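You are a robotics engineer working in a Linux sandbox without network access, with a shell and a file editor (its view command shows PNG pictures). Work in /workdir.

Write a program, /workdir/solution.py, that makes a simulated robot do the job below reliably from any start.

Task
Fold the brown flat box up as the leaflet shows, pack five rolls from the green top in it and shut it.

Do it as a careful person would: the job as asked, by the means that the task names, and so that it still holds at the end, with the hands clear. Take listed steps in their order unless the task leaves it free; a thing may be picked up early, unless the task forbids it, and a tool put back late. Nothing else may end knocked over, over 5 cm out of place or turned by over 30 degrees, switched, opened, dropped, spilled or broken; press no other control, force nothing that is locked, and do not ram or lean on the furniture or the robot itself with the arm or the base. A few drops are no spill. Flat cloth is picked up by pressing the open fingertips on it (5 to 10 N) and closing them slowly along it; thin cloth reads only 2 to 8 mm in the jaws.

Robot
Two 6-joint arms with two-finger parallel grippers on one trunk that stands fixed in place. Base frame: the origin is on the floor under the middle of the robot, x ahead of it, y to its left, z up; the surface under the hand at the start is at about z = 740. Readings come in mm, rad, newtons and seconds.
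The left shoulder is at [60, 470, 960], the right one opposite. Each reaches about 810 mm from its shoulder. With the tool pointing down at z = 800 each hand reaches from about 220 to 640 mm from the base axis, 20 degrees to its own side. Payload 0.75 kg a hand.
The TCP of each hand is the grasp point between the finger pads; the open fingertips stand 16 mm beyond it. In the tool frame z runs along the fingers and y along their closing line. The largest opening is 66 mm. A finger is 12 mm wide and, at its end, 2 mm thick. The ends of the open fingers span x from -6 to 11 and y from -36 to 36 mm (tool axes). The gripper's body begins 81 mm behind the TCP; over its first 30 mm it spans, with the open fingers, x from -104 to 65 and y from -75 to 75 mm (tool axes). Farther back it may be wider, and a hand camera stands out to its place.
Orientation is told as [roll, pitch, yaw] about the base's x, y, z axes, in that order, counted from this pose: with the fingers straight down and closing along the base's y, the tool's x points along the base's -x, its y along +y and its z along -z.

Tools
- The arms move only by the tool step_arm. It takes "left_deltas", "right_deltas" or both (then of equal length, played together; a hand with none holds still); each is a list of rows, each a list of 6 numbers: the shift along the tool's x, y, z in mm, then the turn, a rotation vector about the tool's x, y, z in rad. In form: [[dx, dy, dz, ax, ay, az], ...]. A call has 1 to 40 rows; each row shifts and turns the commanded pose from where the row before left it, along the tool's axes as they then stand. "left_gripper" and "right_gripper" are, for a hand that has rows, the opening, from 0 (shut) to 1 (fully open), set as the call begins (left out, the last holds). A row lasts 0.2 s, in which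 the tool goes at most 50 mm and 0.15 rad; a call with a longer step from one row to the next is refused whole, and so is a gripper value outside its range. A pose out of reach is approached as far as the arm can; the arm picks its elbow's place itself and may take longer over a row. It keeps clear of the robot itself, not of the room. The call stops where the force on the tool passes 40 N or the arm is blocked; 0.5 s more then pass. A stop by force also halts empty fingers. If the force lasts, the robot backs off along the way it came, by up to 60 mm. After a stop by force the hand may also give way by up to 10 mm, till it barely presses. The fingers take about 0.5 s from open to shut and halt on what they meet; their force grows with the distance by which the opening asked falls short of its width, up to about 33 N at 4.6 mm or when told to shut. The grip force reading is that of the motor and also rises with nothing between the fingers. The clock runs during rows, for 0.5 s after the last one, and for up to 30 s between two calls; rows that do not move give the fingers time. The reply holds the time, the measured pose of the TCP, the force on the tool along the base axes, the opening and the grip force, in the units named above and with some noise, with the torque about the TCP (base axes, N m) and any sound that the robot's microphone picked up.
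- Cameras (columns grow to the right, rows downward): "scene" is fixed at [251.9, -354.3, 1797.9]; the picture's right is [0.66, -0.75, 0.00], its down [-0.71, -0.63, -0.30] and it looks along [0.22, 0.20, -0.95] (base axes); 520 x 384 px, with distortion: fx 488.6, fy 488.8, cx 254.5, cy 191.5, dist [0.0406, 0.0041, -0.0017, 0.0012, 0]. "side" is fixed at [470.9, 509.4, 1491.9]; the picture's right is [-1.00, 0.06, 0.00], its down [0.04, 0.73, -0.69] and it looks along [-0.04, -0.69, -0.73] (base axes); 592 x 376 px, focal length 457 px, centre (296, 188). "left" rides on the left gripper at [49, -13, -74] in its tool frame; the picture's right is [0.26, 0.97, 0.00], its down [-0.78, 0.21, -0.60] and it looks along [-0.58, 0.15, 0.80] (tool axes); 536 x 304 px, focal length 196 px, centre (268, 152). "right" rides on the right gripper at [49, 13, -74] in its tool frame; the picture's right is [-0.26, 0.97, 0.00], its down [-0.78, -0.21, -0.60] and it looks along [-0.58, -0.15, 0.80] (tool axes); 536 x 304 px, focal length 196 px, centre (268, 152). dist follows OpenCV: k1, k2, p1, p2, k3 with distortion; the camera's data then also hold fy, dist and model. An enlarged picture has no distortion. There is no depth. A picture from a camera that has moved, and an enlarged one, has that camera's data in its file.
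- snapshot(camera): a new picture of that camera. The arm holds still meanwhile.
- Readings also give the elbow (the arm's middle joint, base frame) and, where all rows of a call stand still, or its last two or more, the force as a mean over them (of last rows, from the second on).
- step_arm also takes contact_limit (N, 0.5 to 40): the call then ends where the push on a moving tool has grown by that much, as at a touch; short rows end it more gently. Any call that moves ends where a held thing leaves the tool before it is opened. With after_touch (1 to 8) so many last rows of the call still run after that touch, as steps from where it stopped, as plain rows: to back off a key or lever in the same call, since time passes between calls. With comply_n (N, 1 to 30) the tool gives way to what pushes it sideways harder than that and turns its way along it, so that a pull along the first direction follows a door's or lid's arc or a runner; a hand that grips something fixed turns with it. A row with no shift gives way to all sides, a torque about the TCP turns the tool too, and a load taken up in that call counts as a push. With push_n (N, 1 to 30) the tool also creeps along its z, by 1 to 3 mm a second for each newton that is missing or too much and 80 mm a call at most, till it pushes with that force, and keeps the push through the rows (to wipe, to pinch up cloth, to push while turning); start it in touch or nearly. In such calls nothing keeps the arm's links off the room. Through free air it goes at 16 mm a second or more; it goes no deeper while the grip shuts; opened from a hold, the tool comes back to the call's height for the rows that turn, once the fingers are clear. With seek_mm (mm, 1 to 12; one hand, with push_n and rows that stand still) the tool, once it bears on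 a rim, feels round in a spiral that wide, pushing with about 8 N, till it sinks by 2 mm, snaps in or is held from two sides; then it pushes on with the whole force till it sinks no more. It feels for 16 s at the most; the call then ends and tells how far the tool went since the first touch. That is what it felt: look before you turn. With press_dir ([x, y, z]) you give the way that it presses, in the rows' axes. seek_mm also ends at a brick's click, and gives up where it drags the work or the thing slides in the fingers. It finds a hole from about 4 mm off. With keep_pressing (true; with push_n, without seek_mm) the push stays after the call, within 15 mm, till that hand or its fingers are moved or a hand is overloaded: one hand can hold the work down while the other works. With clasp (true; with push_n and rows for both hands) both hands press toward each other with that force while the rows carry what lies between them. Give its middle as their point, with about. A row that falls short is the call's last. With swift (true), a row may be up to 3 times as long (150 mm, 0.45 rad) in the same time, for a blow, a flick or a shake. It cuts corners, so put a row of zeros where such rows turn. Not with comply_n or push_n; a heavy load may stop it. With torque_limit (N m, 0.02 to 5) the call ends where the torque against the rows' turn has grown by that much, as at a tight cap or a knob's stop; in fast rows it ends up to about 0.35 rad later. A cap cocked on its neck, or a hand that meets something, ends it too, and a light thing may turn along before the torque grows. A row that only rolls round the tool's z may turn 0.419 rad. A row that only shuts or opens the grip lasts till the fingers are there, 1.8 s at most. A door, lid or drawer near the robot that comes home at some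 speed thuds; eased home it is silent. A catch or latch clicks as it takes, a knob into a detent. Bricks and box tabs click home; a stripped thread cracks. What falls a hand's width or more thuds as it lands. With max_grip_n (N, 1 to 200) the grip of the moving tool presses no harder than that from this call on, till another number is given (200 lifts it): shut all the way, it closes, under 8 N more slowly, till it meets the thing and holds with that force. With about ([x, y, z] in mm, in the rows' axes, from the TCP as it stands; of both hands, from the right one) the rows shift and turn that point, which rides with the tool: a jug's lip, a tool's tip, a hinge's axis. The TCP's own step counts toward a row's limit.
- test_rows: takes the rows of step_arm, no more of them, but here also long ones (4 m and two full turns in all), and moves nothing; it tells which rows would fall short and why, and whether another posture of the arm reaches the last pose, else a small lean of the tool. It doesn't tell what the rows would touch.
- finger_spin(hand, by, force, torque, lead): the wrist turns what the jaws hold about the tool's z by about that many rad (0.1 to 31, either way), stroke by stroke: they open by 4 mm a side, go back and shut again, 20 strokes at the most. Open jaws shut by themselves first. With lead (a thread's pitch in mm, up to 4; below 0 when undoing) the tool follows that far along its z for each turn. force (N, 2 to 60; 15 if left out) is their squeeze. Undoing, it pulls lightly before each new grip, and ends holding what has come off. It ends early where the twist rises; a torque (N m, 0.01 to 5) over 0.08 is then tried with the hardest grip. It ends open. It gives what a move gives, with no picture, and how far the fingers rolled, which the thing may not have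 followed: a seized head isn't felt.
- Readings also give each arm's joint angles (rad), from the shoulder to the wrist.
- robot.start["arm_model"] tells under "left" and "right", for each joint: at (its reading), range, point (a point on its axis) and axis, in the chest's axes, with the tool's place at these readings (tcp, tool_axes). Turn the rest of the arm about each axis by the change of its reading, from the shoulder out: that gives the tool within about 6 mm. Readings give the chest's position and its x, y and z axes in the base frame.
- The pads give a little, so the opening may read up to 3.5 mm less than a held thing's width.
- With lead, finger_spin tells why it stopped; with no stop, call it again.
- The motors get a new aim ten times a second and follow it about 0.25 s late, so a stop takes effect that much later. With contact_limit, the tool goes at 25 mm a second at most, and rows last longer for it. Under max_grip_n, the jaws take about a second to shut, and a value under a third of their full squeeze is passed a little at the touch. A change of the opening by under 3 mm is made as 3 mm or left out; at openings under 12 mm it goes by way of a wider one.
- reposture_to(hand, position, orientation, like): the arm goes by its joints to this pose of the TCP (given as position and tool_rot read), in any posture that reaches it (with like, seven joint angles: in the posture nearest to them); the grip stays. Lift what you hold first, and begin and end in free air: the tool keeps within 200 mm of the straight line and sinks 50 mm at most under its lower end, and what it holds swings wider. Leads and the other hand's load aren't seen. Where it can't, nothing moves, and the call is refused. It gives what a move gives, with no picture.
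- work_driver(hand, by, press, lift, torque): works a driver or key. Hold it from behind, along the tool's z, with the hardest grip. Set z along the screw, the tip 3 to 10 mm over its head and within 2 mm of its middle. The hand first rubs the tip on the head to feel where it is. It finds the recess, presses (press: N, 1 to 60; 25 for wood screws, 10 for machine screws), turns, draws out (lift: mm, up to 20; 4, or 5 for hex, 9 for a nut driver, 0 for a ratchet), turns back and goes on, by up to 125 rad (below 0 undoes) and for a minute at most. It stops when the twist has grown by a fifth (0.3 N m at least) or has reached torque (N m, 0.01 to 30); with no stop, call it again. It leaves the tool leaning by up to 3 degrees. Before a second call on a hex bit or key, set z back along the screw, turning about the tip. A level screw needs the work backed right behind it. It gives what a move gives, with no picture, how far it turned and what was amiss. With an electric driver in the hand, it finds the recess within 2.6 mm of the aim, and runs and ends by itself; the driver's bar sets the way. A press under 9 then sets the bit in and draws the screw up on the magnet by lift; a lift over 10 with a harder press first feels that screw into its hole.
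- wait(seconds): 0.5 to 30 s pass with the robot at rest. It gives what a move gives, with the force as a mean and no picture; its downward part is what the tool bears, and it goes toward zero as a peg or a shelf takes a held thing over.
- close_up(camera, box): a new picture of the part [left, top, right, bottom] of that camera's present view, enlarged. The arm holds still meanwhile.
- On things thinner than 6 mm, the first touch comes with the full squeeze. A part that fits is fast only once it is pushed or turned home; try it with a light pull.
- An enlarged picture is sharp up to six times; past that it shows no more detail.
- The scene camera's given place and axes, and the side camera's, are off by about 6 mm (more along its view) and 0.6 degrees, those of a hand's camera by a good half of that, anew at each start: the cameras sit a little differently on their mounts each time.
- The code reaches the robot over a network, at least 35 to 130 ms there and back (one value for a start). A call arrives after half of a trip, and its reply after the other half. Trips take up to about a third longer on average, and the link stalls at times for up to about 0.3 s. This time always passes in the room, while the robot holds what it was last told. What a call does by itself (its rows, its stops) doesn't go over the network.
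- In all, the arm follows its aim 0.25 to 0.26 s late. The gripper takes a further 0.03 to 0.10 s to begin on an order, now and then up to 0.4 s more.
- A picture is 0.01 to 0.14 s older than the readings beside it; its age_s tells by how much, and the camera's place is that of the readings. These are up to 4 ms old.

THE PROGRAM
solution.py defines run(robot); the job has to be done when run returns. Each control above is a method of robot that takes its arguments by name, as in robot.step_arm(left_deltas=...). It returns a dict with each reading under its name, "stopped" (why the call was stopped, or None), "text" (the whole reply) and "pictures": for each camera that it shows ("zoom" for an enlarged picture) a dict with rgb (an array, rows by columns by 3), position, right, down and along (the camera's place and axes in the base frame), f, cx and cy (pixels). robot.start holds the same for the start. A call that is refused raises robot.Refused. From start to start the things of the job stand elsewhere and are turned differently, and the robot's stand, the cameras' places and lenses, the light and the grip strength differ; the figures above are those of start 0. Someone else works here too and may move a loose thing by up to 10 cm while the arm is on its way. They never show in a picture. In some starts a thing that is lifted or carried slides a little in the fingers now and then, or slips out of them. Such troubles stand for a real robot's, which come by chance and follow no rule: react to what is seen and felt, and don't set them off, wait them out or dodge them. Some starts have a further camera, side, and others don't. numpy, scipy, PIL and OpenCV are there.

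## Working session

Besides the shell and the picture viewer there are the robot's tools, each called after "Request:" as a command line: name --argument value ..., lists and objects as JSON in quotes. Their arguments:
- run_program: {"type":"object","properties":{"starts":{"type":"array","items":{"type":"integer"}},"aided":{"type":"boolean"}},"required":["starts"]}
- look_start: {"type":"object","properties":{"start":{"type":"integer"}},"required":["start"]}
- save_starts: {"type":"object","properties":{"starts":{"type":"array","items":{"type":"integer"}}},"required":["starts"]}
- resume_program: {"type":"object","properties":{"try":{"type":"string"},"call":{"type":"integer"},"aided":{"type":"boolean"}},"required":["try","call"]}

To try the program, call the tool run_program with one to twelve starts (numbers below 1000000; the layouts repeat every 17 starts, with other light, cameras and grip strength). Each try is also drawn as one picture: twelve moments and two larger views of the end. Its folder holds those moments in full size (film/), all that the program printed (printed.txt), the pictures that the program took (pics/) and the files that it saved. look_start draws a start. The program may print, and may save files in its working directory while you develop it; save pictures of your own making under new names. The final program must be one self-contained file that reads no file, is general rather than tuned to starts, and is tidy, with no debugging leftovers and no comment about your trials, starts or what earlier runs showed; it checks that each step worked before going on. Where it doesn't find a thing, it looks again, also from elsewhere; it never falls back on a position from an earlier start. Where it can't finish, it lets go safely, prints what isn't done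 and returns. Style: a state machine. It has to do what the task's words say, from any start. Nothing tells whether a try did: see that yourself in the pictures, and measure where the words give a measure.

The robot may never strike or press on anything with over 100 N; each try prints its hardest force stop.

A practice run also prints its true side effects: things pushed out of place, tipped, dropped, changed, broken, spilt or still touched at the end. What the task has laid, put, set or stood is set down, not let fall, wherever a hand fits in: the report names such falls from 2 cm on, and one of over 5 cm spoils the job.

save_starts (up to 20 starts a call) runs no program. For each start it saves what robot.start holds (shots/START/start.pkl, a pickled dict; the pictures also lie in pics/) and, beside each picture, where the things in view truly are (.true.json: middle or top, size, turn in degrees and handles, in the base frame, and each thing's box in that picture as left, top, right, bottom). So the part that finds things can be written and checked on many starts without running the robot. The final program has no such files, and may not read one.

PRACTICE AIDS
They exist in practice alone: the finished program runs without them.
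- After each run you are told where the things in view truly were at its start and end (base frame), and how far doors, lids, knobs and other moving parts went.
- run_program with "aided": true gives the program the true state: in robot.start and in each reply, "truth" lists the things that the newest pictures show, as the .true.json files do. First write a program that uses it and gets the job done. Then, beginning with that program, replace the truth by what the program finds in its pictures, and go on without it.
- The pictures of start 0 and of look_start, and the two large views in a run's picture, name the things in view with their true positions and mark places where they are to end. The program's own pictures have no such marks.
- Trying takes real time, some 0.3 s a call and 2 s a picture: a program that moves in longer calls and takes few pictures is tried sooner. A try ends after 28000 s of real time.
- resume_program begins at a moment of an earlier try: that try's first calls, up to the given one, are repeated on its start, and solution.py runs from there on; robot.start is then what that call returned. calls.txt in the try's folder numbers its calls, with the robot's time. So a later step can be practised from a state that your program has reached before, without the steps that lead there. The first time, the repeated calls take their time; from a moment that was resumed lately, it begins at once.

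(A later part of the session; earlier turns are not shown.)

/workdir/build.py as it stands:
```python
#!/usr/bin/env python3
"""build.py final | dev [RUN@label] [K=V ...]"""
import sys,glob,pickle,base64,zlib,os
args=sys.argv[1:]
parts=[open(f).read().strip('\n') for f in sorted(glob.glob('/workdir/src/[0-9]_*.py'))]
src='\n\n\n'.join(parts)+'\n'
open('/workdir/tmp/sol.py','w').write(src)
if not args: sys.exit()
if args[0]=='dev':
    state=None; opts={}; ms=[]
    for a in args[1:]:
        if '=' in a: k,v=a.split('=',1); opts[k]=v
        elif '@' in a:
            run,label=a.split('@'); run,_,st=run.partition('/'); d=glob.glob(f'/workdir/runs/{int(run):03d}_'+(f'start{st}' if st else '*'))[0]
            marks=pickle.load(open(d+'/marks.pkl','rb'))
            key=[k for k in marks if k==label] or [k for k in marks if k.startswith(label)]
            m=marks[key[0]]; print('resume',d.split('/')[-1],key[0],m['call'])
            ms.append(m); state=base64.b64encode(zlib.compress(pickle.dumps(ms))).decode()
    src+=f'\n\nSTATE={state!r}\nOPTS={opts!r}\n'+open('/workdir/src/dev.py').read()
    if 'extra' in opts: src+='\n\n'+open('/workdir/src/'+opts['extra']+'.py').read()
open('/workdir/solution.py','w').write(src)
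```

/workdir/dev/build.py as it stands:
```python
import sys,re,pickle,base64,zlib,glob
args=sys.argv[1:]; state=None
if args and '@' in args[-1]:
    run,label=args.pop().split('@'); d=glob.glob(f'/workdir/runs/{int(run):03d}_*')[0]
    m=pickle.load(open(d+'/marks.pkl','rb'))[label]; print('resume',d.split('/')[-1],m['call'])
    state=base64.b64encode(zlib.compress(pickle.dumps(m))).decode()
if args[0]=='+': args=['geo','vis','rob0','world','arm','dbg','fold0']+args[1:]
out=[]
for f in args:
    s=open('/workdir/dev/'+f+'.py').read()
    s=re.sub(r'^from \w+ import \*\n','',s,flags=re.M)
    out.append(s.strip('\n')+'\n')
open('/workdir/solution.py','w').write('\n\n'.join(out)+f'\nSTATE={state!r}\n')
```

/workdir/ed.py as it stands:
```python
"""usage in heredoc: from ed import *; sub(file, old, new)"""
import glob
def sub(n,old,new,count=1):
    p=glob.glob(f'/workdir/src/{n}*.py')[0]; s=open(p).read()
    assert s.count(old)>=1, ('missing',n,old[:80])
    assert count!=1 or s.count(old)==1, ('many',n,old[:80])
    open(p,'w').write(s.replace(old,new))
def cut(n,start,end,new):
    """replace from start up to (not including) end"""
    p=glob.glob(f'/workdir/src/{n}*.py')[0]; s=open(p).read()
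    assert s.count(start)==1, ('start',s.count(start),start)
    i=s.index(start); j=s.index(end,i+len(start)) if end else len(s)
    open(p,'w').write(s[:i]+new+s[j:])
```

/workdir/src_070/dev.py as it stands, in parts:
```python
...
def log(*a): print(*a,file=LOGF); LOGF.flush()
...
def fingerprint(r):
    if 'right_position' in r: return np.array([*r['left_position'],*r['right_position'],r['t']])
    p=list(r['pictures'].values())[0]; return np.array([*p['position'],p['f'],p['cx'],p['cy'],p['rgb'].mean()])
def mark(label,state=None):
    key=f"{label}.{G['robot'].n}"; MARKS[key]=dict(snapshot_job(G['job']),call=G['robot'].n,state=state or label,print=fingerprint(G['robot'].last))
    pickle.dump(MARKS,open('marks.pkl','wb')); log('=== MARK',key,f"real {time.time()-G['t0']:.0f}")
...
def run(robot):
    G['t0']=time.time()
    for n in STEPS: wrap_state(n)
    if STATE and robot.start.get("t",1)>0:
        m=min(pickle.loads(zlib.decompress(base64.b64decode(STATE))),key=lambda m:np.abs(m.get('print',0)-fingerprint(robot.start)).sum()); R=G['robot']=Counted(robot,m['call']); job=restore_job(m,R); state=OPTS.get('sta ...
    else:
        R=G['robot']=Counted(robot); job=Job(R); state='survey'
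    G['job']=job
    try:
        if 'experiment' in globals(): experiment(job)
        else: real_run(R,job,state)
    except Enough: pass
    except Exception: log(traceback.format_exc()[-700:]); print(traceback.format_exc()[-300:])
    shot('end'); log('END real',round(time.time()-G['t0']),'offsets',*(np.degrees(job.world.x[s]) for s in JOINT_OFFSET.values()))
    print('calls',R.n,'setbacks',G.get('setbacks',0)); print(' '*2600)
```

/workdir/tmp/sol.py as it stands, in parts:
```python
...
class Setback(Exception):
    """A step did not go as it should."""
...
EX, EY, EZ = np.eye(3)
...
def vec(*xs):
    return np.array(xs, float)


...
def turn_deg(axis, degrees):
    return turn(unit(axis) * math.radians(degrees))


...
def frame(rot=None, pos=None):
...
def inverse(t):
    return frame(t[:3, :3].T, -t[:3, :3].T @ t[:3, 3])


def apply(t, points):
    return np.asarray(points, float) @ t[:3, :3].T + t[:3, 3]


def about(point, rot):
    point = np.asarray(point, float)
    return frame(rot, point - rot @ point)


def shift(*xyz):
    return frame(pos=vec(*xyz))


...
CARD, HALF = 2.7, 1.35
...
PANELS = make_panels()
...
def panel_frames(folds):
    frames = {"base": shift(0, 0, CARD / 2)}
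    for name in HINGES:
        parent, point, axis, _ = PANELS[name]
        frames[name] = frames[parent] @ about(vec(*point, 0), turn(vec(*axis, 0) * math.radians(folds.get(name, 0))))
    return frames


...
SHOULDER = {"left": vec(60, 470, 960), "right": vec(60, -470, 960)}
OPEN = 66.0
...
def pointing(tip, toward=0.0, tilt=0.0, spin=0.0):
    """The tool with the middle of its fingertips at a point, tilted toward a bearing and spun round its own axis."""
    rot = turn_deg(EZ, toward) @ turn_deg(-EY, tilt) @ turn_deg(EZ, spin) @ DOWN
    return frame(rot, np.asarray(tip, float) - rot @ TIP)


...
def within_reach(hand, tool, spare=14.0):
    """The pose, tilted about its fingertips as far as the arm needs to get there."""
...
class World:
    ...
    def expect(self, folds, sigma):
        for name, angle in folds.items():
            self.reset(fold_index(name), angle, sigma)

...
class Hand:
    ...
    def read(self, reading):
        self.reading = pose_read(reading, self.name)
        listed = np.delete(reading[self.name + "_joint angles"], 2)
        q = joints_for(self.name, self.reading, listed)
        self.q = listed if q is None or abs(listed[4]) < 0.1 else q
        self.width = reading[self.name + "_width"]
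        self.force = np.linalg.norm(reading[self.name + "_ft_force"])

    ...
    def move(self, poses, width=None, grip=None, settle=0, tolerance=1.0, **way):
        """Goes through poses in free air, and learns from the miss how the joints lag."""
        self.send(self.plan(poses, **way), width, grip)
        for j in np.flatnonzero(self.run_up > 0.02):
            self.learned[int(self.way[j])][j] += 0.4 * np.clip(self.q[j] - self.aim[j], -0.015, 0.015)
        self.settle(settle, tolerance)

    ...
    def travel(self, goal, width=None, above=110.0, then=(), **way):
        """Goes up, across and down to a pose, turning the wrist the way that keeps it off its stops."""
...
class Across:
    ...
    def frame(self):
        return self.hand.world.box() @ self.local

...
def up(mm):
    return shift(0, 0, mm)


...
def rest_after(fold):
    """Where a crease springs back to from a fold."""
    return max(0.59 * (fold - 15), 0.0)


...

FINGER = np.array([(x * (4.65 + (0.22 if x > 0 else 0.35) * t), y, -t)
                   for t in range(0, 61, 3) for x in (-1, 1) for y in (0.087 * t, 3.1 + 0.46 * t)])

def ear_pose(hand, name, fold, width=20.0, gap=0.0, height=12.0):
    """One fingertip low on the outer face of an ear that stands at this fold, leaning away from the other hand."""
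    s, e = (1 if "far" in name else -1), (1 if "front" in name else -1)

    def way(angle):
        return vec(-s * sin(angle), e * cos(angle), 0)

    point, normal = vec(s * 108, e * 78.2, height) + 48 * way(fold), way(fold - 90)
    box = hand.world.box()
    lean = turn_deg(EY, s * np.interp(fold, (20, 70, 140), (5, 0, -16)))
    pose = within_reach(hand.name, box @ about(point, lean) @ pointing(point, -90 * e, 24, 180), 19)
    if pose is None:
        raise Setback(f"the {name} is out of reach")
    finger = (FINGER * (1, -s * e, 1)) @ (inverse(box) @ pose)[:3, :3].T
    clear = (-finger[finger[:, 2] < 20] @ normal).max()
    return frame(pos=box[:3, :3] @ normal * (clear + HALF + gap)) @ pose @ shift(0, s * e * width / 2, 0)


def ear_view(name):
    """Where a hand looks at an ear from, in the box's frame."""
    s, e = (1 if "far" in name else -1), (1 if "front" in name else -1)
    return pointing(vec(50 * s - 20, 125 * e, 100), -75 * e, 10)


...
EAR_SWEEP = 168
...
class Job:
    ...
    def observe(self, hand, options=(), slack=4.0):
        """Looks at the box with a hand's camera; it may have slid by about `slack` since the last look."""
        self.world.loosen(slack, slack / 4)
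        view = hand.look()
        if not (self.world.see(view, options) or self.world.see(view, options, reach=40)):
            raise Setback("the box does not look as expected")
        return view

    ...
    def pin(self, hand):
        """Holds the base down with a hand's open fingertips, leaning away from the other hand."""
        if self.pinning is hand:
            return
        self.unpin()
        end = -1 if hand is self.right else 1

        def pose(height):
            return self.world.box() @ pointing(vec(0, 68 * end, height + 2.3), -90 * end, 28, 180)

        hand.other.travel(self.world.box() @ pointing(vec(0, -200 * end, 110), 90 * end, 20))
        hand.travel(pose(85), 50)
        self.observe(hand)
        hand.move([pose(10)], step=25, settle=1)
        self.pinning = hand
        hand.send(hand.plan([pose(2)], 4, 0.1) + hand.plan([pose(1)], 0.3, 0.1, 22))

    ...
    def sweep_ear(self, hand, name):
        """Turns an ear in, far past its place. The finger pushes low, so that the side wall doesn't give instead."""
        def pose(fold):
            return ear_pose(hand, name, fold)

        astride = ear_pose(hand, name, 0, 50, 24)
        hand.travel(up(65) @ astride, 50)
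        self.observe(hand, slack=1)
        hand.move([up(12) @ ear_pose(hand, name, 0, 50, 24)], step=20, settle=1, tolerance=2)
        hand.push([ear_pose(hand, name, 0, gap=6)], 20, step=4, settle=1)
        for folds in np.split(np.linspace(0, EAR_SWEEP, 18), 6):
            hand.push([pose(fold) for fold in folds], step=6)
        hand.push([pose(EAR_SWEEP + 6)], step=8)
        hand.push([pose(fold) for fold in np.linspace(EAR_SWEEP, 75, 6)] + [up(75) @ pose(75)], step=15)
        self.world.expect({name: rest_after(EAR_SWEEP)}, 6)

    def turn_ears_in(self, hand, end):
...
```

Request:
resume_program --try "070_start1" --call 260 --aided true

```text
start 1: the program ran to its end; ended at 413 s after 28 calls; force stops 0; side effects: none; picture: runs/073_start1/film.png
truly, at the start (base frame, mm): brown flat box middle [531.0, -317.0, 741.0], turned 179.0 degrees; roll middle [351.0, 13.0, 750.0], turned -102.0 degrees; brown flat box inside top [531.0, -319.0, 743.0], turned 179.0 degrees; roll middle [556.0, 134.0, 750.0], turned 54.0 degrees; roll middle [578.0, -17.0, 750.0], turned 122.0 degrees; roll middle [490.0, -44.0, 750.0], turned -22.0 degrees; roll middle [433.0, 121.0, 750.0], turned -58.0 degrees; brown flat box right side middle [398.0, -314.0, 741.0], turned to 0.0 degrees (shut 90.0, open 0.0); brown flat box right front ear middle [401.0, -207.0, 741.0], turned to -0.0 degrees (shut 90.0, open 0.0); brown flat box front wall middle [534.0, -209.0, 741.0], turned to -0.0 degrees (shut 90.0, open 0.0); brown flat box right back ear middle [396.0, -422.0, 741.0], turned to 0.0 degrees (shut 90.0, open 0.0); brown flat box back wall middle [529.0, -425.0, 741.0], turned to -0.0 degrees (shut 90.0, open 0.0); brown flat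 box wall top middle [534.0, -179.0, 741.0], turned to -0.0 degrees (shut 90.0, open 0.0); brown flat box inner wall middle [535.0, -150.0, 741.0], turned to -0.0 degrees (shut 90.0, open 0.0); brown flat box left side middle [665.0, -320.0, 741.0], turned to 0.0 degrees (shut 90.0, open 0.0); brown flat box left front ear middle [667.0, -212.0, 741.0], turned to -0.0 degrees (shut 90.0, open 0.0)
truly, at the end (base frame, mm): brown flat box middle [385.0, -246.0, 742.0], turned -179.0 degrees; roll middle [330.0, 215.0, 750.0], turned 44.0 degrees; brown flat box inside top [385.0, -247.0, 743.0], turned -179.0 degrees; roll middle [398.0, 213.0, 750.0], turned -52.0 degrees; roll middle [460.0, 214.0, 750.0], turned -77.0 degrees; roll middle [526.0, 215.0, 750.0], turned 163.0 degrees; roll middle [593.0, 215.0, 750.0], turned 2.0 degrees; brown flat box right side middle [265.0, -247.0, 764.0], turned to 58.8 degrees (shut 90.0, open 0.0); brown flat box right back ear middle [266.0, -355.0, 764.0], turned to -0.2 degrees (shut 90.0, open 0.0); brown flat box right front ear middle [264.0, -139.0, 764.0], turned to -0.2 degrees (shut 90.0, open 0.0); brown flat box back wall middle [387.0, -354.0, 742.0], turned to -0.0 degrees (shut 90.0, open 0.0); brown flat box front wall middle [384.0, -137.0, 742.0], turned to 0.1 degrees (shut 90.0, open 0.0); brown flat box wall top middle [384.0, -108.0, 742.0], turned to 0.0 degrees (shut 90.0, open 0.0); brown flat box left side middle [499.0, -244.0, 767.0], turned to 74.5 degrees (shut 90.0, open 0.0); brown flat box inner wall middle [384.0, -78.0, 742.0], turned to 0.0 degrees (shut 90.0, open 0.0); brown flat box left back ear middle [500.0, -352.0, 767.0], turned to -0.3 degrees (shut 90.0, open 0.0)
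truly, parts that move: brown flat box right side turns from 90 (shut) to 0 (open) degrees: 0 at the start, 0 to 138.5 on the way, 58.8 at the end; brown flat box right front ear turns from 90 (shut) to 0 (open) degrees: -0 at the start, -7.8 to -0 on the way, -0.2 at the end; brown flat box front wall turns from 90 (shut) to 0 (open) degrees: -0 at the start, -0 to 0.4 on the way, 0.1 at the end; brown flat box right back ear turns from 90 (shut) to 0 (open) degrees: 0 at the start, -7.8 to 0.1 on the way, -0.2 at the end; brown flat box back wall turns from 90 (shut) to 0 (open) degrees: -0 at the start, -0 to 2.4 on the way, -0 at the end; brown flat box wall top turns from 90 (shut) to 0 (open) degrees: -0 at the start, -0 to -0 on the way, 0 at the end; brown flat box inner wall turns from 90 (shut) to 0 (open) degrees: -0 at the start, -0 to -0 on the way, 0 at the end; brown flat box left side turns from 90 (shut) to 0 (open) degrees: 0 at the start, 0 to 141.9 on the way, 74.5 at the end
```

```bash
cd /workdir; d=$(ls -d runs/* | tail -1); awk '/MARK back_ears/{f=1} f' $d/log.txt | sed -E 's/ (rim|inner)=[0-9-]+//g' | cut -c1-170 | grep -v " R1 \| L1 " | head -90
```

```text
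(no output)
```

```bash
cd /workdir; ls runs | tail -3; cut -c1-190 runs/073_start1/log.txt
```

```text
072_start5
072_start7
073_start1
=== MARK lip.269 real 0
270 385s bring:1350 R8 tip -92,9,87 miss 18,9,6 w40 g0 F1,1,5 | FS=75 NS=74 box 396 -243 -2 
271 SEE right bring:1351 ok clash 0.05 0.1s box 390 -235 -4.0 err [-5.7  7.6 -2. ] FS=81/75
272 387s bring:1352 R4 tip -93,13,42 miss 17,13,7 w40 g0 F-4,-7,4 | FS=75 NS=71 box 396 -243 -2 
273 387s bring:1352 R1 tip -96,17,42 miss 14,17,6 w40 g0 F6,6,-2 | FS=75 NS=68 box 396 -243 -3 
274 388s bring:1353 R1 tip -97,17,42 miss 13,17,6 w0 g17 F5,6,-2 | FS=75 NS=68 box 396 -243 -3 
275 390s bring:1356 R7 tip -63,-13,41 miss 16,12,5 w0 g16 F-1,0,1 | FS=75 NS=68 box 396 -243 -3 
276 392s bring:1358 R1 tip -94,11,40 miss 16,11,5 w40 g0 F1,1,2 | FS=75 NS=68 box 396 -243 -3 
277 393s bring:1359 R3 tip -95,6,108 miss 15,6,3 w40 g0 F0,1,-8 | FS=75 NS=68 box 396 -243 -3 
278 SEE right bring:1360 ok clash 0.03 0.1s box 388 -236 -4.8 err [-8.3  7.3 -1.8] FS=81/75 FBE=-5/-0 NS=74/68
279 395s bring:1350 R8 tip -95,12,89 miss 15,12,8 w40 g0 F0,1,5 | FS=75 NS=68 box 396 -243 -3 
280 SEE right bring:1351 ok clash 0.04 0.1s box 386 -238 -4.9 err [-9.9  5.1 -1.9] FS=81/75 FFE=-5/0 NS=74/68
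281 397s bring:1352 R4 tip -96,13,45 miss 14,13,9 w40 g0 F2,2,5 | FS=75 NS=67 box 396 -243 -3 
282 397s bring:1352 R1 tip -106,4,37 miss 4,4,1 w40 g0 F3,2,5 | FS=75 NS=56 box 392 -244 -1 
283 398s bring:1353 R1 tip -107,3,36 miss 4,3,0 w0 g16 F1,1,3 | FS=75 NS=59 box 392 -244 -1 
284 400s bring:1356 R7 tip -60,-13,42 miss 14,10,6 w0 g17 F-7,-6,3 | FS=75 NS=59 box 392 -244 -1 
285 402s bring:1358 R1 tip -94,9,42 miss 16,9,6 w40 g0 F-7,-6,2 | FS=75 NS=59 box 392 -244 -1 
286 403s bring:1359 R3 tip -99,3,107 miss 12,3,1 w40 g0 F0,-0,-8 | FS=75 NS=59 box 392 -244 -1 
287 SEE right bring:1360 FAIL clash 1.00 0.1s box 420 -255 0.0 err [ 28. -11.   1.] FS=81/75 FBE=-5/-0 NS=74/59
287 SEE right bring:1360 ok clash 0.22 0.1s box 387 -236 -4.4 err [-5.2  8.3 -3.4] FS=81/75 FBE=-5/-0 NS=74/59
288 406s bring:1350 R8 tip -97,10,86 miss 13,10,5 w40 g0 F2,1,6 | FS=75 NS=59 box 392 -244 -1 
289 SEE right bring:1351 ok clash 0.04 0.1s box 375 -242 -5.2 err [-17.    2.3  -4.2] FS=81/75 FFE=-5/0 NS=74/59
290 407s bring:1352 R4 tip -99,11,42 miss 11,11,6 w40 g0 F3,2,6 | FS=75 NS=56 box 392 -244 -1 
291 408s bring:1352 R1 tip -108,2,37 miss 3,2,2 w40 g0 F2,1,3 | FS=74 NS=50 box 386 -246 1 
292 409s bring:1353 R1 tip -109,1,37 miss 2,1,1 w0 g16 F-0,0,3 | FS=74 NS=59 box 385 -246 1 
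293 411s bring:1356 R7 tip -51,-11,42 miss 13,8,6 w0 g17 F-7,-5,3 | FS=74 NS=59 box 385 -246 1 
294 412s bring:1358 R1 tip -96,7,42 miss 14,7,6 w40 g0 F-2,-3,4 | FS=74 NS=59 box 385 -246 1 
295 413s bring:1359 R3 tip -99,2,107 miss 11,2,1 w40 g0 F-1,-0,-8 | FS=74 NS=59 box 385 -246 1 
296 SEE right bring:1360 FAIL clash 1.00 0.1s box 420 -255 0.0 err [35. -9. -1.] FS=81/74 FBE=-5/-0 NS=74/59
296 SEE right bring:1360 ok clash 0.22 0.1s box 380 -237 -2.7 err [-5.   8.7 -3.7] FS=81/74 FBE=-5/-0 NS=74/59
!!! SETBACK lip the box does not come to its place bring:1361 <- lip:1636
SHOT end FS=74 NS=59 box 385 -246 1 [[330.0, 215.0, 750.0, 0.0], [398.0, 213.0, 750.0, 0.0], [460.0, 214.0, 750.0, 0.0], [526.0, 215.0, 750.0, 0.0], [593.0, 215.0, 750.0, 0.0]]
END real 20 offsets [ 0.3 -0.  -0.1  1.2 -0.1 -0.4] [-0.1 -0.4  1.  -0.7  0.5 -2.2]
```

```bash
cd /workdir; python3 - <<'E'
s=open('src/dev.py').read()
s=s.replace("key=lambda m:np.abs(m.get('print',0)-fingerprint(robot.start)).sum());","key=lambda m:mismatch(m,robot.start));")
s=s.replace("def mark(label","""def mismatch(m,r):
    if 'right_position' in r: return sum(np.abs(m['hands'][h]['reading'][:3,3]-r[h+'_position']).sum() for h in SHOULDER)
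    return np.abs(m['print']-fingerprint(r)).sum()
def mark(label""")
s=s.replace("    G['job']=job\n    try:","    G['job']=job; log('start keys',list(robot.start)[:5])\n    try:")
open('src/dev.py','w').write(s)
E
./build.py dev 70/1@ears.260 70/5@ears.269 70/3@ears.211 state=lip stop=lid_flaps setbacks=0
```

```text
resume 070_start1 ears.260 260
resume 070_start5 ears.269 269
resume 070_start3 ears.211 211
```

Request:
resume_program --try "070_start1" --call 260 --aided true

```text
start 1: the program ran to its end; ended at 549 s after 90 calls; force stops 0; side effects: none; picture: runs/074_start1/film.png
truly, at the start (base frame, mm): brown flat box middle [531.0, -317.0, 741.0], turned 179.0 degrees; roll middle [351.0, 13.0, 750.0], turned -102.0 degrees; brown flat box inside top [531.0, -319.0, 743.0], turned 179.0 degrees; roll middle [556.0, 134.0, 750.0], turned 54.0 degrees; roll middle [578.0, -17.0, 750.0], turned 122.0 degrees; roll middle [490.0, -44.0, 750.0], turned -22.0 degrees; roll middle [433.0, 121.0, 750.0], turned -58.0 degrees; brown flat box right side middle [398.0, -314.0, 741.0], turned to 0.0 degrees (shut 90.0, open 0.0); brown flat box right front ear middle [401.0, -207.0, 741.0], turned to -0.0 degrees (shut 90.0, open 0.0); brown flat box front wall middle [534.0, -209.0, 741.0], turned to -0.0 degrees (shut 90.0, open 0.0); brown flat box right back ear middle [396.0, -422.0, 741.0], turned to 0.0 degrees (shut 90.0, open 0.0); brown flat box back wall middle [529.0, -425.0, 741.0], turned to -0.0 degrees (shut 90.0, open 0.0); brown flat box wall top middle [534.0, -179.0, 741.0], turned to -0.0 degrees (shut 90.0, open 0.0); brown flat box inner wall middle [535.0, -150.0, 741.0], turned to -0.0 degrees (shut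 90.0, open 0.0); brown flat box left side middle [665.0, -320.0, 741.0], turned to 0.0 degrees (shut 90.0, open 0.0); brown flat box left front ear middle [667.0, -212.0, 741.0], turned to -0.0 degrees (shut 90.0, open 0.0)
truly, at the end (base frame, mm): brown flat box middle [406.0, -74.0, 742.0], turned -179.0 degrees; roll middle [330.0, 215.0, 750.0], turned 44.0 degrees; brown flat box inside top [406.0, -75.0, 743.0], turned -179.0 degrees; roll middle [398.0, 213.0, 750.0], turned -52.0 degrees; roll middle [460.0, 214.0, 750.0], turned -77.0 degrees; roll middle [526.0, 215.0, 750.0], turned 163.0 degrees; roll middle [593.0, 215.0, 750.0], turned 2.0 degrees; brown flat box back wall middle [408.0, -182.0, 742.0], turned to -0.0 degrees (shut 90.0, open 0.0); brown flat box left back ear middle [502.0, -154.0, 779.0], turned to 82.9 degrees (shut 90.0, open 0.0); brown flat box right back ear middle [313.0, -157.0, 779.0], turned to 82.6 degrees (shut 90.0, open 0.0); brown flat box inner wall middle [403.0, 91.0, 754.0], turned to 0.2 degrees (shut 90.0, open 0.0); brown flat box wall top middle [403.0, 64.0, 743.0], turned to 21.6 degrees (shut 90.0, open 0.0); brown flat box front wall middle [404.0, 35.0, 742.0], turned to 0.1 degrees (shut 90.0, open 0.0); brown flat box left side middle [526.0, -71.0, 765.0], turned to 60.2 degrees (shut 90.0, open 0.0); brown flat box right side middle [286.0, -76.0, 765.0], turned to 60.3 degrees (shut 90.0, open 0.0); brown flat box lid middle [410.0, -285.0, 741.0], turned to 0.0 degrees (shut 90.0, open 0.0)
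truly, parts that move: brown flat box right side turns from 90 (shut) to 0 (open) degrees: 0 at the start, 0 to 82.3 on the way, 60.3 at the end; brown flat box right front ear turns from 90 (shut) to 0 (open) degrees: -0 at the start, -0.2 to -0 on the way, -0.1 at the end; brown flat box front wall turns from 90 (shut) to 0 (open) degrees: -0 at the start, -0.3 to 0.2 on the way, 0.1 at the end; brown flat box right back ear turns from 90 (shut) to 0 (open) degrees: 0 at the start, -0.2 to 156.2 on the way, 82.6 at the end; brown flat box back wall turns from 90 (shut) to 0 (open) degrees: -0 at the start, -0 to 0.1 on the way, -0 at the end; brown flat box wall top turns from 90 (shut) to 0 (open) degrees: -0 at the start, -0 to 49 on the way, 21.6 at the end; brown flat box inner wall turns from 90 (shut) to 0 (open) degrees: -0 at the start, -1.3 to 15 on the way, 0.2 at the end; brown flat box left side turns from 90 (shut) to 0 (open) degrees: 0 at the start, 0 to 76.3 on the way, 60.2 at the end
```

```bash
cd /workdir; d=$(ls -d runs/* | tail -1); head -2 $d/log.txt; grep "MARK\|SETB" $d/log.txt; awk '/MARK back_ears/{f=1} /MARK front_wall/{f=0} f' $d/log.txt | sed -E 's/ (rim|inner)=[0-9-]+//g' | cut -c1-170 | grep -v " R1 \| L1 " | head -90
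```

```text
start keys ['stopped', 'text', 't', 'left_position', 'left_tool_rot']
=== MARK lip.260 real 0
=== MARK lip.260 real 0
=== MARK back_ears.298 real 31
=== MARK front_ears.345 real 71
!!! SETBACK front_ears the box does not look as expected observe:1241 <- pin:1303 <- turn_ears_in:1416 <- front_ears:1645
=== MARK back_ears.298 real 31
299 450s bring:1350 R20 tip -111,1,82 miss -1,1,1 w40 g0 F-0,3,4 | FS=75 NS=74 box 402 -262 1 
300 SEE right bring:1351 ok clash 0.11 0.1s box 394 -268 0.9 err [-8.2 -5.6 -0.1] 
301 451s bring:1352 R4 tip -109,0,37 miss 1,0,1 w40 g0 F1,2,6 | FS=75 NS=74 box 402 -262 1 
304 456s bring:1356 R12 tip -100,182,37 miss 6,-2,2 w2 g20 F-6,-13,9 | FS=74 NS=82 box 406 -79 1 
306 458s bring:1359 R3 tip -107,-1,103 miss 4,-1,-3 w40 g0 F1,-1,-7 | FS=74 NS=75 box 406 -79 1 
307 SEE right bring:1360 ok clash 0.04 0.1s box 402 -84 0.5 err [-3.9 -4.5 -0.5] 
308 461s pin:1301 R8 tip 3,-201,112 miss 3,-1,2 w40 g0 F12,5,-2 | FS=74 NS=75 box 406 -79 1 
309 465s pin:1302 L19 tip -3,74,76 miss -3,6,-12 w50 g0 F-9,13,3 | FS=74 NS=75 box 406 -79 1 
310 SEE left pin:1303 ok clash 0.06 0.1s box 399 -84 0.4 err [-6.8 -5.1 -0.6] 
311 467s pin:1304 L4 tip 2,69,9 miss 2,1,-3 w50 g0 F2,-2,5 | FS=74 NS=75 box 406 -79 1 
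313 469s pin:1306 L6 tip -1,69,5 miss -1,1,2 w49 g0 F6,-14,26 | FS=74 NS=75 box 406 -79 1 
314 476s sweep_ear:1404 R30 tip -106,-128,77 miss 2,-1,-2 w50 g0 F2,-1,4 | FS=74 NS=75 box 406 -78 1 
315 SEE right sweep_ear:1405 ok clash 0.11 0.1s box 401 -84 0.1 err [-5.  -6.3 -0.9] 
316 478s sweep_ear:1406 R3 tip -108,-128,27 miss 1,-2,1 w50 g0 F2,-2,4 | NS=75 box 406 -78 1 
318 480s sweep_ear:1407 R4 tip -104,-127,13 miss 2,-0,0 w20 g0 F-5,-3,5 | box 406 -78 1 
320 482s sweep_ear:1409 R5 tip -85,-124,13 miss -1,0,1 w20 g0 F-9,-4,5 | NBE=22 box 406 -78 1 
321 484s sweep_ear:1409 R6 tip -65,-113,11 miss -0,-0,-1 w20 g0 F-10,-4,4 | NBE=51 box 406 -78 1 
322 486s sweep_ear:1409 R6 tip -52,-93,11 miss -0,-0,-1 w20 g0 F-9,-6,3 | NBE=80 NS=77 box 406 -77 1 
323 488s sweep_ear:1409 R6 tip -50,-69,9 miss 0,-0,-1 w20 g0 F-8,-8,3 | FS=74 NBE=107 NS=75 box 406 -77 1 
324 490s sweep_ear:1409 R6 tip -57,-49,9 miss 5,-3,-0 w20 g0 F-8,-10,6 | FS=74 NBE=129 NS=69 box 406 -77 0 
325 491s sweep_ear:1409 R6 tip -80,-34,9 miss 2,-1,0 w20 g0 F11,7,-7 | FS=74 NBE=154 NS=49 box 405 -77 0 
327 496s sweep_ear:1411 R16 tip -51,-95,88 miss 2,1,1 w20 g0 F-1,-0,-8 | FS=74 NBE=83 NS=60 box 405 -77 0 
328 502s turn_ears_in:1422 R26 tip -72,-124,100 miss -2,1,-0 w66 g0 F8,7,-5 | FS=74 NBE=83 NS=60 box 405 -76 0 
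329 SEE right turn_ears_in:1422 ok clash 0.03 0.3s box 400 -82 0.0 err [-5. -6.  0.] NS=74/60 NBE=92/83
330 508s sweep_ear:1404 R26 tip 107,-124,77 miss -1,2,-2 w50 g0 F2,1,4 | FS=74 NS=60 box 405 -76 0 
331 SEE right sweep_ear:1405 ok clash 0.10 0.1s box 401 -83 -0.0 err [-4.  -7.1 -0. ] NS=74/60
332 509s sweep_ear:1406 R3 tip 107,-125,27 miss -2,1,1 w50 g0 F2,2,4 | FS=74 box 405 -76 0 
334 511s sweep_ear:1407 R4 tip 105,-126,12 miss -0,0,-1 w20 g0 F3,0,4 | box 405 -76 0 
336 514s sweep_ear:1409 R5 tip 86,-125,16 miss 2,-1,3 w20 g1 F15,4,-6 | FBE=18 box 405 -76 0 
337 516s sweep_ear:1409 R6 tip 67,-114,14 miss 3,-1,2 w20 g0 F13,4,-6 | FBE=46 box 405 -76 0 
338 518s sweep_ear:1409 R6 tip 53,-94,13 miss 1,-1,1 w20 g0 F12,5,-7 | FBE=78 FS=76 box 405 -76 0 
339 519s sweep_ear:1409 R6 tip 52,-70,11 miss 1,-1,0 w20 g0 F11,5,-7 | FBE=106 FS=73 NS=60 box 405 -76 0 
340 521s sweep_ear:1409 R6 tip 63,-49,9 miss 1,-3,-1 w20 g0 F-8,-9,7 | FBE=133 FS=65 NS=60 box 405 -75 0 
341 523s sweep_ear:1409 R6 tip 82,-34,9 miss -1,-1,-0 w20 g0 F-15,-10,8 | FBE=155 FS=48 NS=60 box 406 -74 1 
343 528s sweep_ear:1411 R16 tip 54,-94,89 miss 1,2,2 w20 g0 F-1,1,-7 | FBE=83 FS=60 NS=60 box 406 -74 1 
344 533s turn_ears_in:1422 R26 tip 28,-124,101 miss -2,1,1 w66 g0 F6,3,-4 | FBE=83 FS=60 NS=60 box 406 -74 1 
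345 SEE right turn_ears_in:1422 ok clash 0.20 0.3s box 402 -80 0.5 err [-3.6 -6.4 -0.5] FS=75/60 FBE=84/83 NS=74/60
=== MARK front_ears.345 real 71
346 536s unpin:1312 L6 tip -6,67,90 miss -3,3,-8 w50 g0 F-2,2,-6 | FBE=83 NBE=83 box 406 -74 1 
347 542s pin:1301 L32 tip -4,203,106 miss -4,3,-4 w50 g0 F12,-10,-4 | FBE=83 NBE=83 box 406 -74 1 
348 548s pin:1302 R26 tip -1,-68,88 miss -1,0,1 w50 g0 F1,-1,4 | FBE=83 FS=60 NBE=83 NS=60 box 406 -74 1 
349 SEE right pin:1303 FAIL clash 0.88 0.1s box 402 -80 0.5 err [-3.6 -6.4 -0.5] FS=75/60 NS=74/60 NBE=91/83
349 SEE right pin:1303 FAIL clash 0.88 0.1s box 402 -80 0.5 err [-3.6 -6.4 -0.5] FS=75/60 NS=74/60 NBE=91/83
!!! SETBACK front_ears the box does not look as expected observe:1241 <- pin:1303 <- turn_ears_in:1416 <- front_ears:1645
SHOT end FBE=83 FS=60 NBE=83 NS=60 box 406 -74 1 [[330.0, 215.0, 750.0, 0.0], [398.0, 213.0, 750.0, 0.0], [460.0, 214.0, 750.0, 0.0], [526.0, 215.0, 750.0, 0.0], [593.0, 
END real 76 offsets [ 0.1  0.5 -0.8  1.   0.8 -0.8] [ 0.4 -0.3  0.9 -3.   1.1 -1.5]
```

```bash
cd /workdir; python3 - <<'E'
from ed import *
cut(5,'def ear_pose(','def ear_view','''def ear_pose(hand, name, fold, width=20.0, gap=0.0):
    """One fingertip low on the outer face of an ear that stands at this fold, leaning away from the other hand."""
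    s, e = (1 if "far" in name else -1), (1 if "front" in name else -1)
    box, ear = hand.world.box(), panel_frames({PANELS[name][0]: 77, name: fold})[name]
    point, normal = apply(ear, vec(118.5 * s, 126 * e, -HALF)), -ear[:3, 2]
    lean = turn_deg(EY, s * np.interp(fold, (20, 70, 140), (5, 0, -16)))
    pose = within_reach(hand.name, box @ about(point, lean) @ pointing(point, -90 * e, 24, 180), 19)
    if pose is None:
        raise Setback(f"the {name} is out of reach")
    clear = (-(FINGERTIP * (1, -s * e, 1)) @ (inverse(box) @ pose)[:3, :3].T @ normal).max()
    aside = box[:3, :3] @ (normal * clear + s * gap * EX)
    return frame(pos=aside) @ pose @ shift(0, s * e * width / 2, 0)


''')
cut(5,'FINGER = np','def ear_pose(','''FINGERTIP = np.array([(x, y, 0) for x in (-4.65, 4.65) for y in (0, 3.1)])


''')
sub(6,'''        astride = ear_pose(hand, name, 0, 50, 24)
        hand.travel(up(65) @ astride, 50)
''','''        astride = ear_pose(hand, name, 0, OPEN, 32)
        hand.travel(up(65) @ astride, OPEN)
''')
sub(6,'hand.move([up(12) @ ear_pose(hand, name, 0, 50, 24)]','hand.move([up(10) @ ear_pose(hand, name, 0, OPEN, 32)]')
sub(6,'''        self.world.expect({name: rest_after(EAR_SWEEP)}, 6)
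''','''        self.world.expect({name: 85, PANELS[name][0]: 72}, 6)
''')
sub(6,'''        hand.travel(pose(85), 50)
        self.observe(hand)
        hand.move([pose(10)], step=25, settle=1)
''','''        hand.travel(pose(90), 46, settle=1, tolerance=3)
        hand.move([pose(10)], step=25, settle=1)
''')
E
./build.py; python3 mock.py 1 | grep -v "^ ";./build.py dev 70/1@ears.260 70/5@ears.269 70/3@ears.211 state=lip stop=lid_flaps setbacks=0
```

```text
1 check Traceback (most recent call last):
sol.Setback: the lid does not stay shut

1 calls 599; 
set_down:1567 joint jump 0.77 in 1
resume 070_start1 ears.260 260
resume 070_start5 ears.269 269
resume 070_start3 ears.211 211
```

Request:
resume_program --try "070_start1" --call 260 --aided true

```text
start 1: the program ran to its end; ended at 730 s after 194 calls; force stops 0; side effects: none; picture: runs/075_start1/film.png
truly, at the start (base frame, mm): brown flat box middle [531.0, -317.0, 741.0], turned 179.0 degrees; roll middle [351.0, 13.0, 750.0], turned -102.0 degrees; brown flat box inside top [531.0, -319.0, 743.0], turned 179.0 degrees; roll middle [556.0, 134.0, 750.0], turned 54.0 degrees; roll middle [578.0, -17.0, 750.0], turned 122.0 degrees; roll middle [490.0, -44.0, 750.0], turned -22.0 degrees; roll middle [433.0, 121.0, 750.0], turned -58.0 degrees; brown flat box right side middle [398.0, -314.0, 741.0], turned to 0.0 degrees (shut 90.0, open 0.0); brown flat box right front ear middle [401.0, -207.0, 741.0], turned to -0.0 degrees (shut 90.0, open 0.0); brown flat box front wall middle [534.0, -209.0, 741.0], turned to -0.0 degrees (shut 90.0, open 0.0); brown flat box right back ear middle [396.0, -422.0, 741.0], turned to 0.0 degrees (shut 90.0, open 0.0); brown flat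 box back wall middle [529.0, -425.0, 741.0], turned to -0.0 degrees (shut 90.0, open 0.0); brown flat box wall top middle [534.0, -179.0, 741.0], turned to -0.0 degrees (shut 90.0, open 0.0); brown flat box inner wall middle [535.0, -150.0, 741.0], turned to -0.0 degrees (shut 90.0, open 0.0); brown flat box left side middle [665.0, -320.0, 741.0], turned to 0.0 degrees (shut 90.0, open 0.0); brown flat box left front ear middle [667.0, -212.0, 741.0], turned to -0.0 degrees (shut 90.0, open 0.0)
truly, at the end (base frame, mm): brown flat box middle [399.0, -76.0, 742.0], turned -180.0 degrees; roll middle [330.0, 215.0, 750.0], turned 44.0 degrees; brown flat box inside top [399.0, -78.0, 743.0], turned -180.0 degrees; roll middle [398.0, 213.0, 750.0], turned -52.0 degrees; roll middle [460.0, 214.0, 750.0], turned -77.0 degrees; roll middle [526.0, 215.0, 750.0], turned 163.0 degrees; roll middle [593.0, 215.0, 750.0], turned 2.0 degrees; brown flat box wall top middle [398.0, 3.0, 795.0], turned to 80.6 degrees (shut 90.0, open 0.0); brown flat box right front ear middle [321.0, 2.0, 769.0], turned to 89.6 degrees (shut 90.0, open 0.0); brown flat box front wall middle [398.0, 6.0, 768.0], turned to 89.5 degrees (shut 90.0, open 0.0); brown flat box inner wall middle [398.0, -1.0, 770.0], turned to 98.5 degrees (shut 90.0, open 0.0); brown flat box left front ear middle [476.0, 3.0, 769.0], turned to 89.6 degrees (shut 90.0, open 0.0); brown flat box right side middle [291.0, -76.0, 768.0], turned to 88.7 degrees (shut 90.0, open 0.0); brown flat box left side middle [506.0, -76.0, 768.0], turned to 88.7 degrees (shut 90.0, open 0.0); brown flat box right back ear middle [321.0, -156.0, 769.0], turned to 87.5 degrees (shut 90.0, open 0.0); brown flat box left back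 ear middle [476.0, -154.0, 769.0], turned to 89.1 degrees (shut 90.0, open 0.0)
truly, parts that move: brown flat box right side turns from 90 (shut) to 0 (open) degrees: 0 at the start, 0 to 92 on the way, 88.7 at the end; brown flat box right front ear turns from 90 (shut) to 0 (open) degrees: -0 at the start, -0.2 to 168.5 on the way, 89.6 at the end; brown flat box front wall turns from 90 (shut) to 0 (open) degrees: -0 at the start, -0.3 to 90.6 on the way, 89.5 at the end; brown flat box right back ear turns from 90 (shut) to 0 (open) degrees: 0 at the start, -0.2 to 167.8 on the way, 87.5 at the end; brown flat box back wall turns from 90 (shut) to 0 (open) degrees: -0 at the start, -2.3 to 0.2 on the way, -0 at the end; brown flat box wall top turns from 90 (shut) to 0 (open) degrees: -0 at the start, -0 to 98.2 on the way, 80.6 at the end; brown flat box inner wall turns from 90 (shut) to 0 (open) degrees: -0 at the start, -1.4 to 109.5 on the way, 98.5 at the end; brown flat box left side turns from 90 (shut) to 0 (open) degrees: 0 at the start, 0 to 91.5 on the way, 88.7 at the end
```

```bash
cd /workdir; d=$(ls -d runs/* | tail -1); grep "MARK\|SETB" $d/log.txt; awk '/MARK back_ears/{f=1} /MARK front_wall/{f=0} f' $d/log.txt | sed -E 's/ (rim|inner)=[0-9-]+//g; s/ w[0-9]+ g[0-9]+ F[-0-9,]+//' | cut -c1-150 | grep "SEE\|:141[0-9] . *[5-9] \|R6 \|L6 " | head -70
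```

```text
=== MARK lip.260 real 0
=== MARK back_ears.299 real 30
=== MARK front_ears.344 real 73
=== MARK front_wall.381 real 112
=== MARK lock.390 real 126
=== MARK lid_flaps.453 real 174
301 SEE right bring:1345 ok clash 0.09 0.1s box 397 -267 1.4 err [-7.3 -5.8 -0.6] 
308 SEE right bring:1354 ok clash 0.03 0.1s box 400 -82 0.3 err [-3.9 -4.3 -0.7] 
314 471s pin:1300 L6 tip -2,68,4 miss -2,-0,1 | FS=74 NS=75 box 404 -78 0 
316 SEE right sweep_ear:1399 ok clash 0.10 0.1s box 399 -83 -0.2 err [-4.5 -5.9 -0.2] 
322 485s sweep_ear:1403 R6 tip -67,-111,21 miss -0,2,-0 | NBE=54 box 404 -76 0 
323 487s sweep_ear:1403 R6 tip -52,-92,22 miss 2,1,-1 | NBE=82 NS=76 box 404 -76 0 
324 489s sweep_ear:1403 R6 tip -52,-68,22 miss 1,0,0 | FS=74 NBE=109 NS=74 box 404 -76 0 
325 491s sweep_ear:1403 R6 tip -62,-47,18 miss 3,-1,-1 | FS=74 NBE=135 NS=73 box 404 -76 0 
326 492s sweep_ear:1403 R6 tip -84,-34,12 miss 2,-1,-2 | FS=74 NBE=164 NS=70 box 404 -76 0 
330 SEE right turn_ears_in:1416 ok clash 0.02 0.3s box 399 -80 -0.3 err [-4.7 -4.9 -0.3] NBE=88/89
332 SEE right sweep_ear:1399 ok clash 0.02 0.1s box 400 -81 -0.4 err [-4.  -6.1 -0.4] 
336 515s sweep_ear:1403 R6 tip 69,-114,21 miss 3,-1,0 | FBE=46 box 404 -75 0 
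337 517s sweep_ear:1403 R6 tip 56,-93,23 miss 1,-1,0 | FBE=79 FS=75 box 404 -75 0 
338 519s sweep_ear:1403 R6 tip 54,-68,23 miss 1,0,1 | FBE=110 FS=73 NS=69 box 404 -74 0 
339 521s sweep_ear:1403 R6 tip 67,-46,20 miss 2,1,1 | FBE=140 FS=70 NS=69 box 404 -74 0 
340 523s sweep_ear:1403 R6 tip 85,-31,13 miss -1,1,-0 | FBE=167 FS=69 NS=69 box 404 -74 0 
344 SEE right turn_ears_in:1416 ok clash 0.02 0.3s box 399 -78 -0.2 err [-5.1 -4.1 -0.2] FBE=93/90
345 535s unpin:1306 L6 tip -1,68,90 miss -2,4,-8 | FBE=90 NBE=89 box 404 -73 0 
350 552s pin:1300 R6 tip 3,-66,5 miss 3,2,2 | FBE=90 FS=68 NBE=89 NS=69 box 403 -75 0 
352 SEE left sweep_ear:1399 ok clash 0.12 0.1s box 396 -78 -0.1 err [-7.  -3.  -0.1] FBE=93/90 NBE=82/89
358 567s sweep_ear:1403 L6 tip -69,118,16 miss -2,5,-5 | FBE=90 FS=68 NBE=89 NFE=42 NS=76 box 403 -76 0 
359 569s sweep_ear:1403 L6 tip -58,97,17 miss -3,5,-6 | FBE=90 FS=68 NBE=89 NFE=73 NS=75 box 403 -76 0 
360 571s sweep_ear:1403 L6 tip -55,73,16 miss -2,4,-6 | FBE=90 FS=68 NBE=89 NFE=105 NS=74 box 403 -76 0 
361 572s sweep_ear:1403 L6 tip -65,51,13 miss -0,5,-6 | FBE=90 FS=68 NBE=89 NFE=136 NS=73 box 403 -76 0 
362 574s sweep_ear:1403 L6 tip -84,35,11 miss 2,2,-2 | FBE=90 FS=68 NBE=89 NFE=163 NS=69 box 403 -76 0 
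366 SEE left turn_ears_in:1416 ok clash 0.02 0.4s box 398 -81 -0.3 err [-5.5 -4.4 -0.3] NFE=89/88 NBE=82/89
368 SEE left sweep_ear:1399 ok clash 0.14 0.1s box 397 -81 -0.1 err [-5.9 -3.8 -0.1] NS=73/69 NBE=82/88
373 598s sweep_ear:1403 L6 tip 71,117,18 miss 4,4,-2 | FBE=90 FFE=44 FS=77 NBE=88 box 403 -77 0 
374 600s sweep_ear:1403 L6 tip 58,97,21 miss 3,4,-2 | FBE=90 FFE=75 FS=77 NBE=88 box 403 -77 0 
375 602s sweep_ear:1403 L6 tip 55,73,19 miss 1,4,-4 | FBE=90 FFE=105 FS=74 NBE=88 box 403 -77 0 
376 604s sweep_ear:1403 L6 tip 64,49,14 miss -0,3,-4 | FBE=90 FFE=136 FS=72 NBE=88 box 403 -77 0 
377 605s sweep_ear:1403 L6 tip 84,35,8 miss -2,3,-5 | FBE=90 FFE=164 FS=70 NBE=88 NS=69 box 403 -77 0 
381 SEE left turn_ears_in:1416 ok clash 0.02 0.3s box 398 -82 -0.2 err [-4.8 -5.4 -0.2] FFE=93/89 NBE=82/88
```

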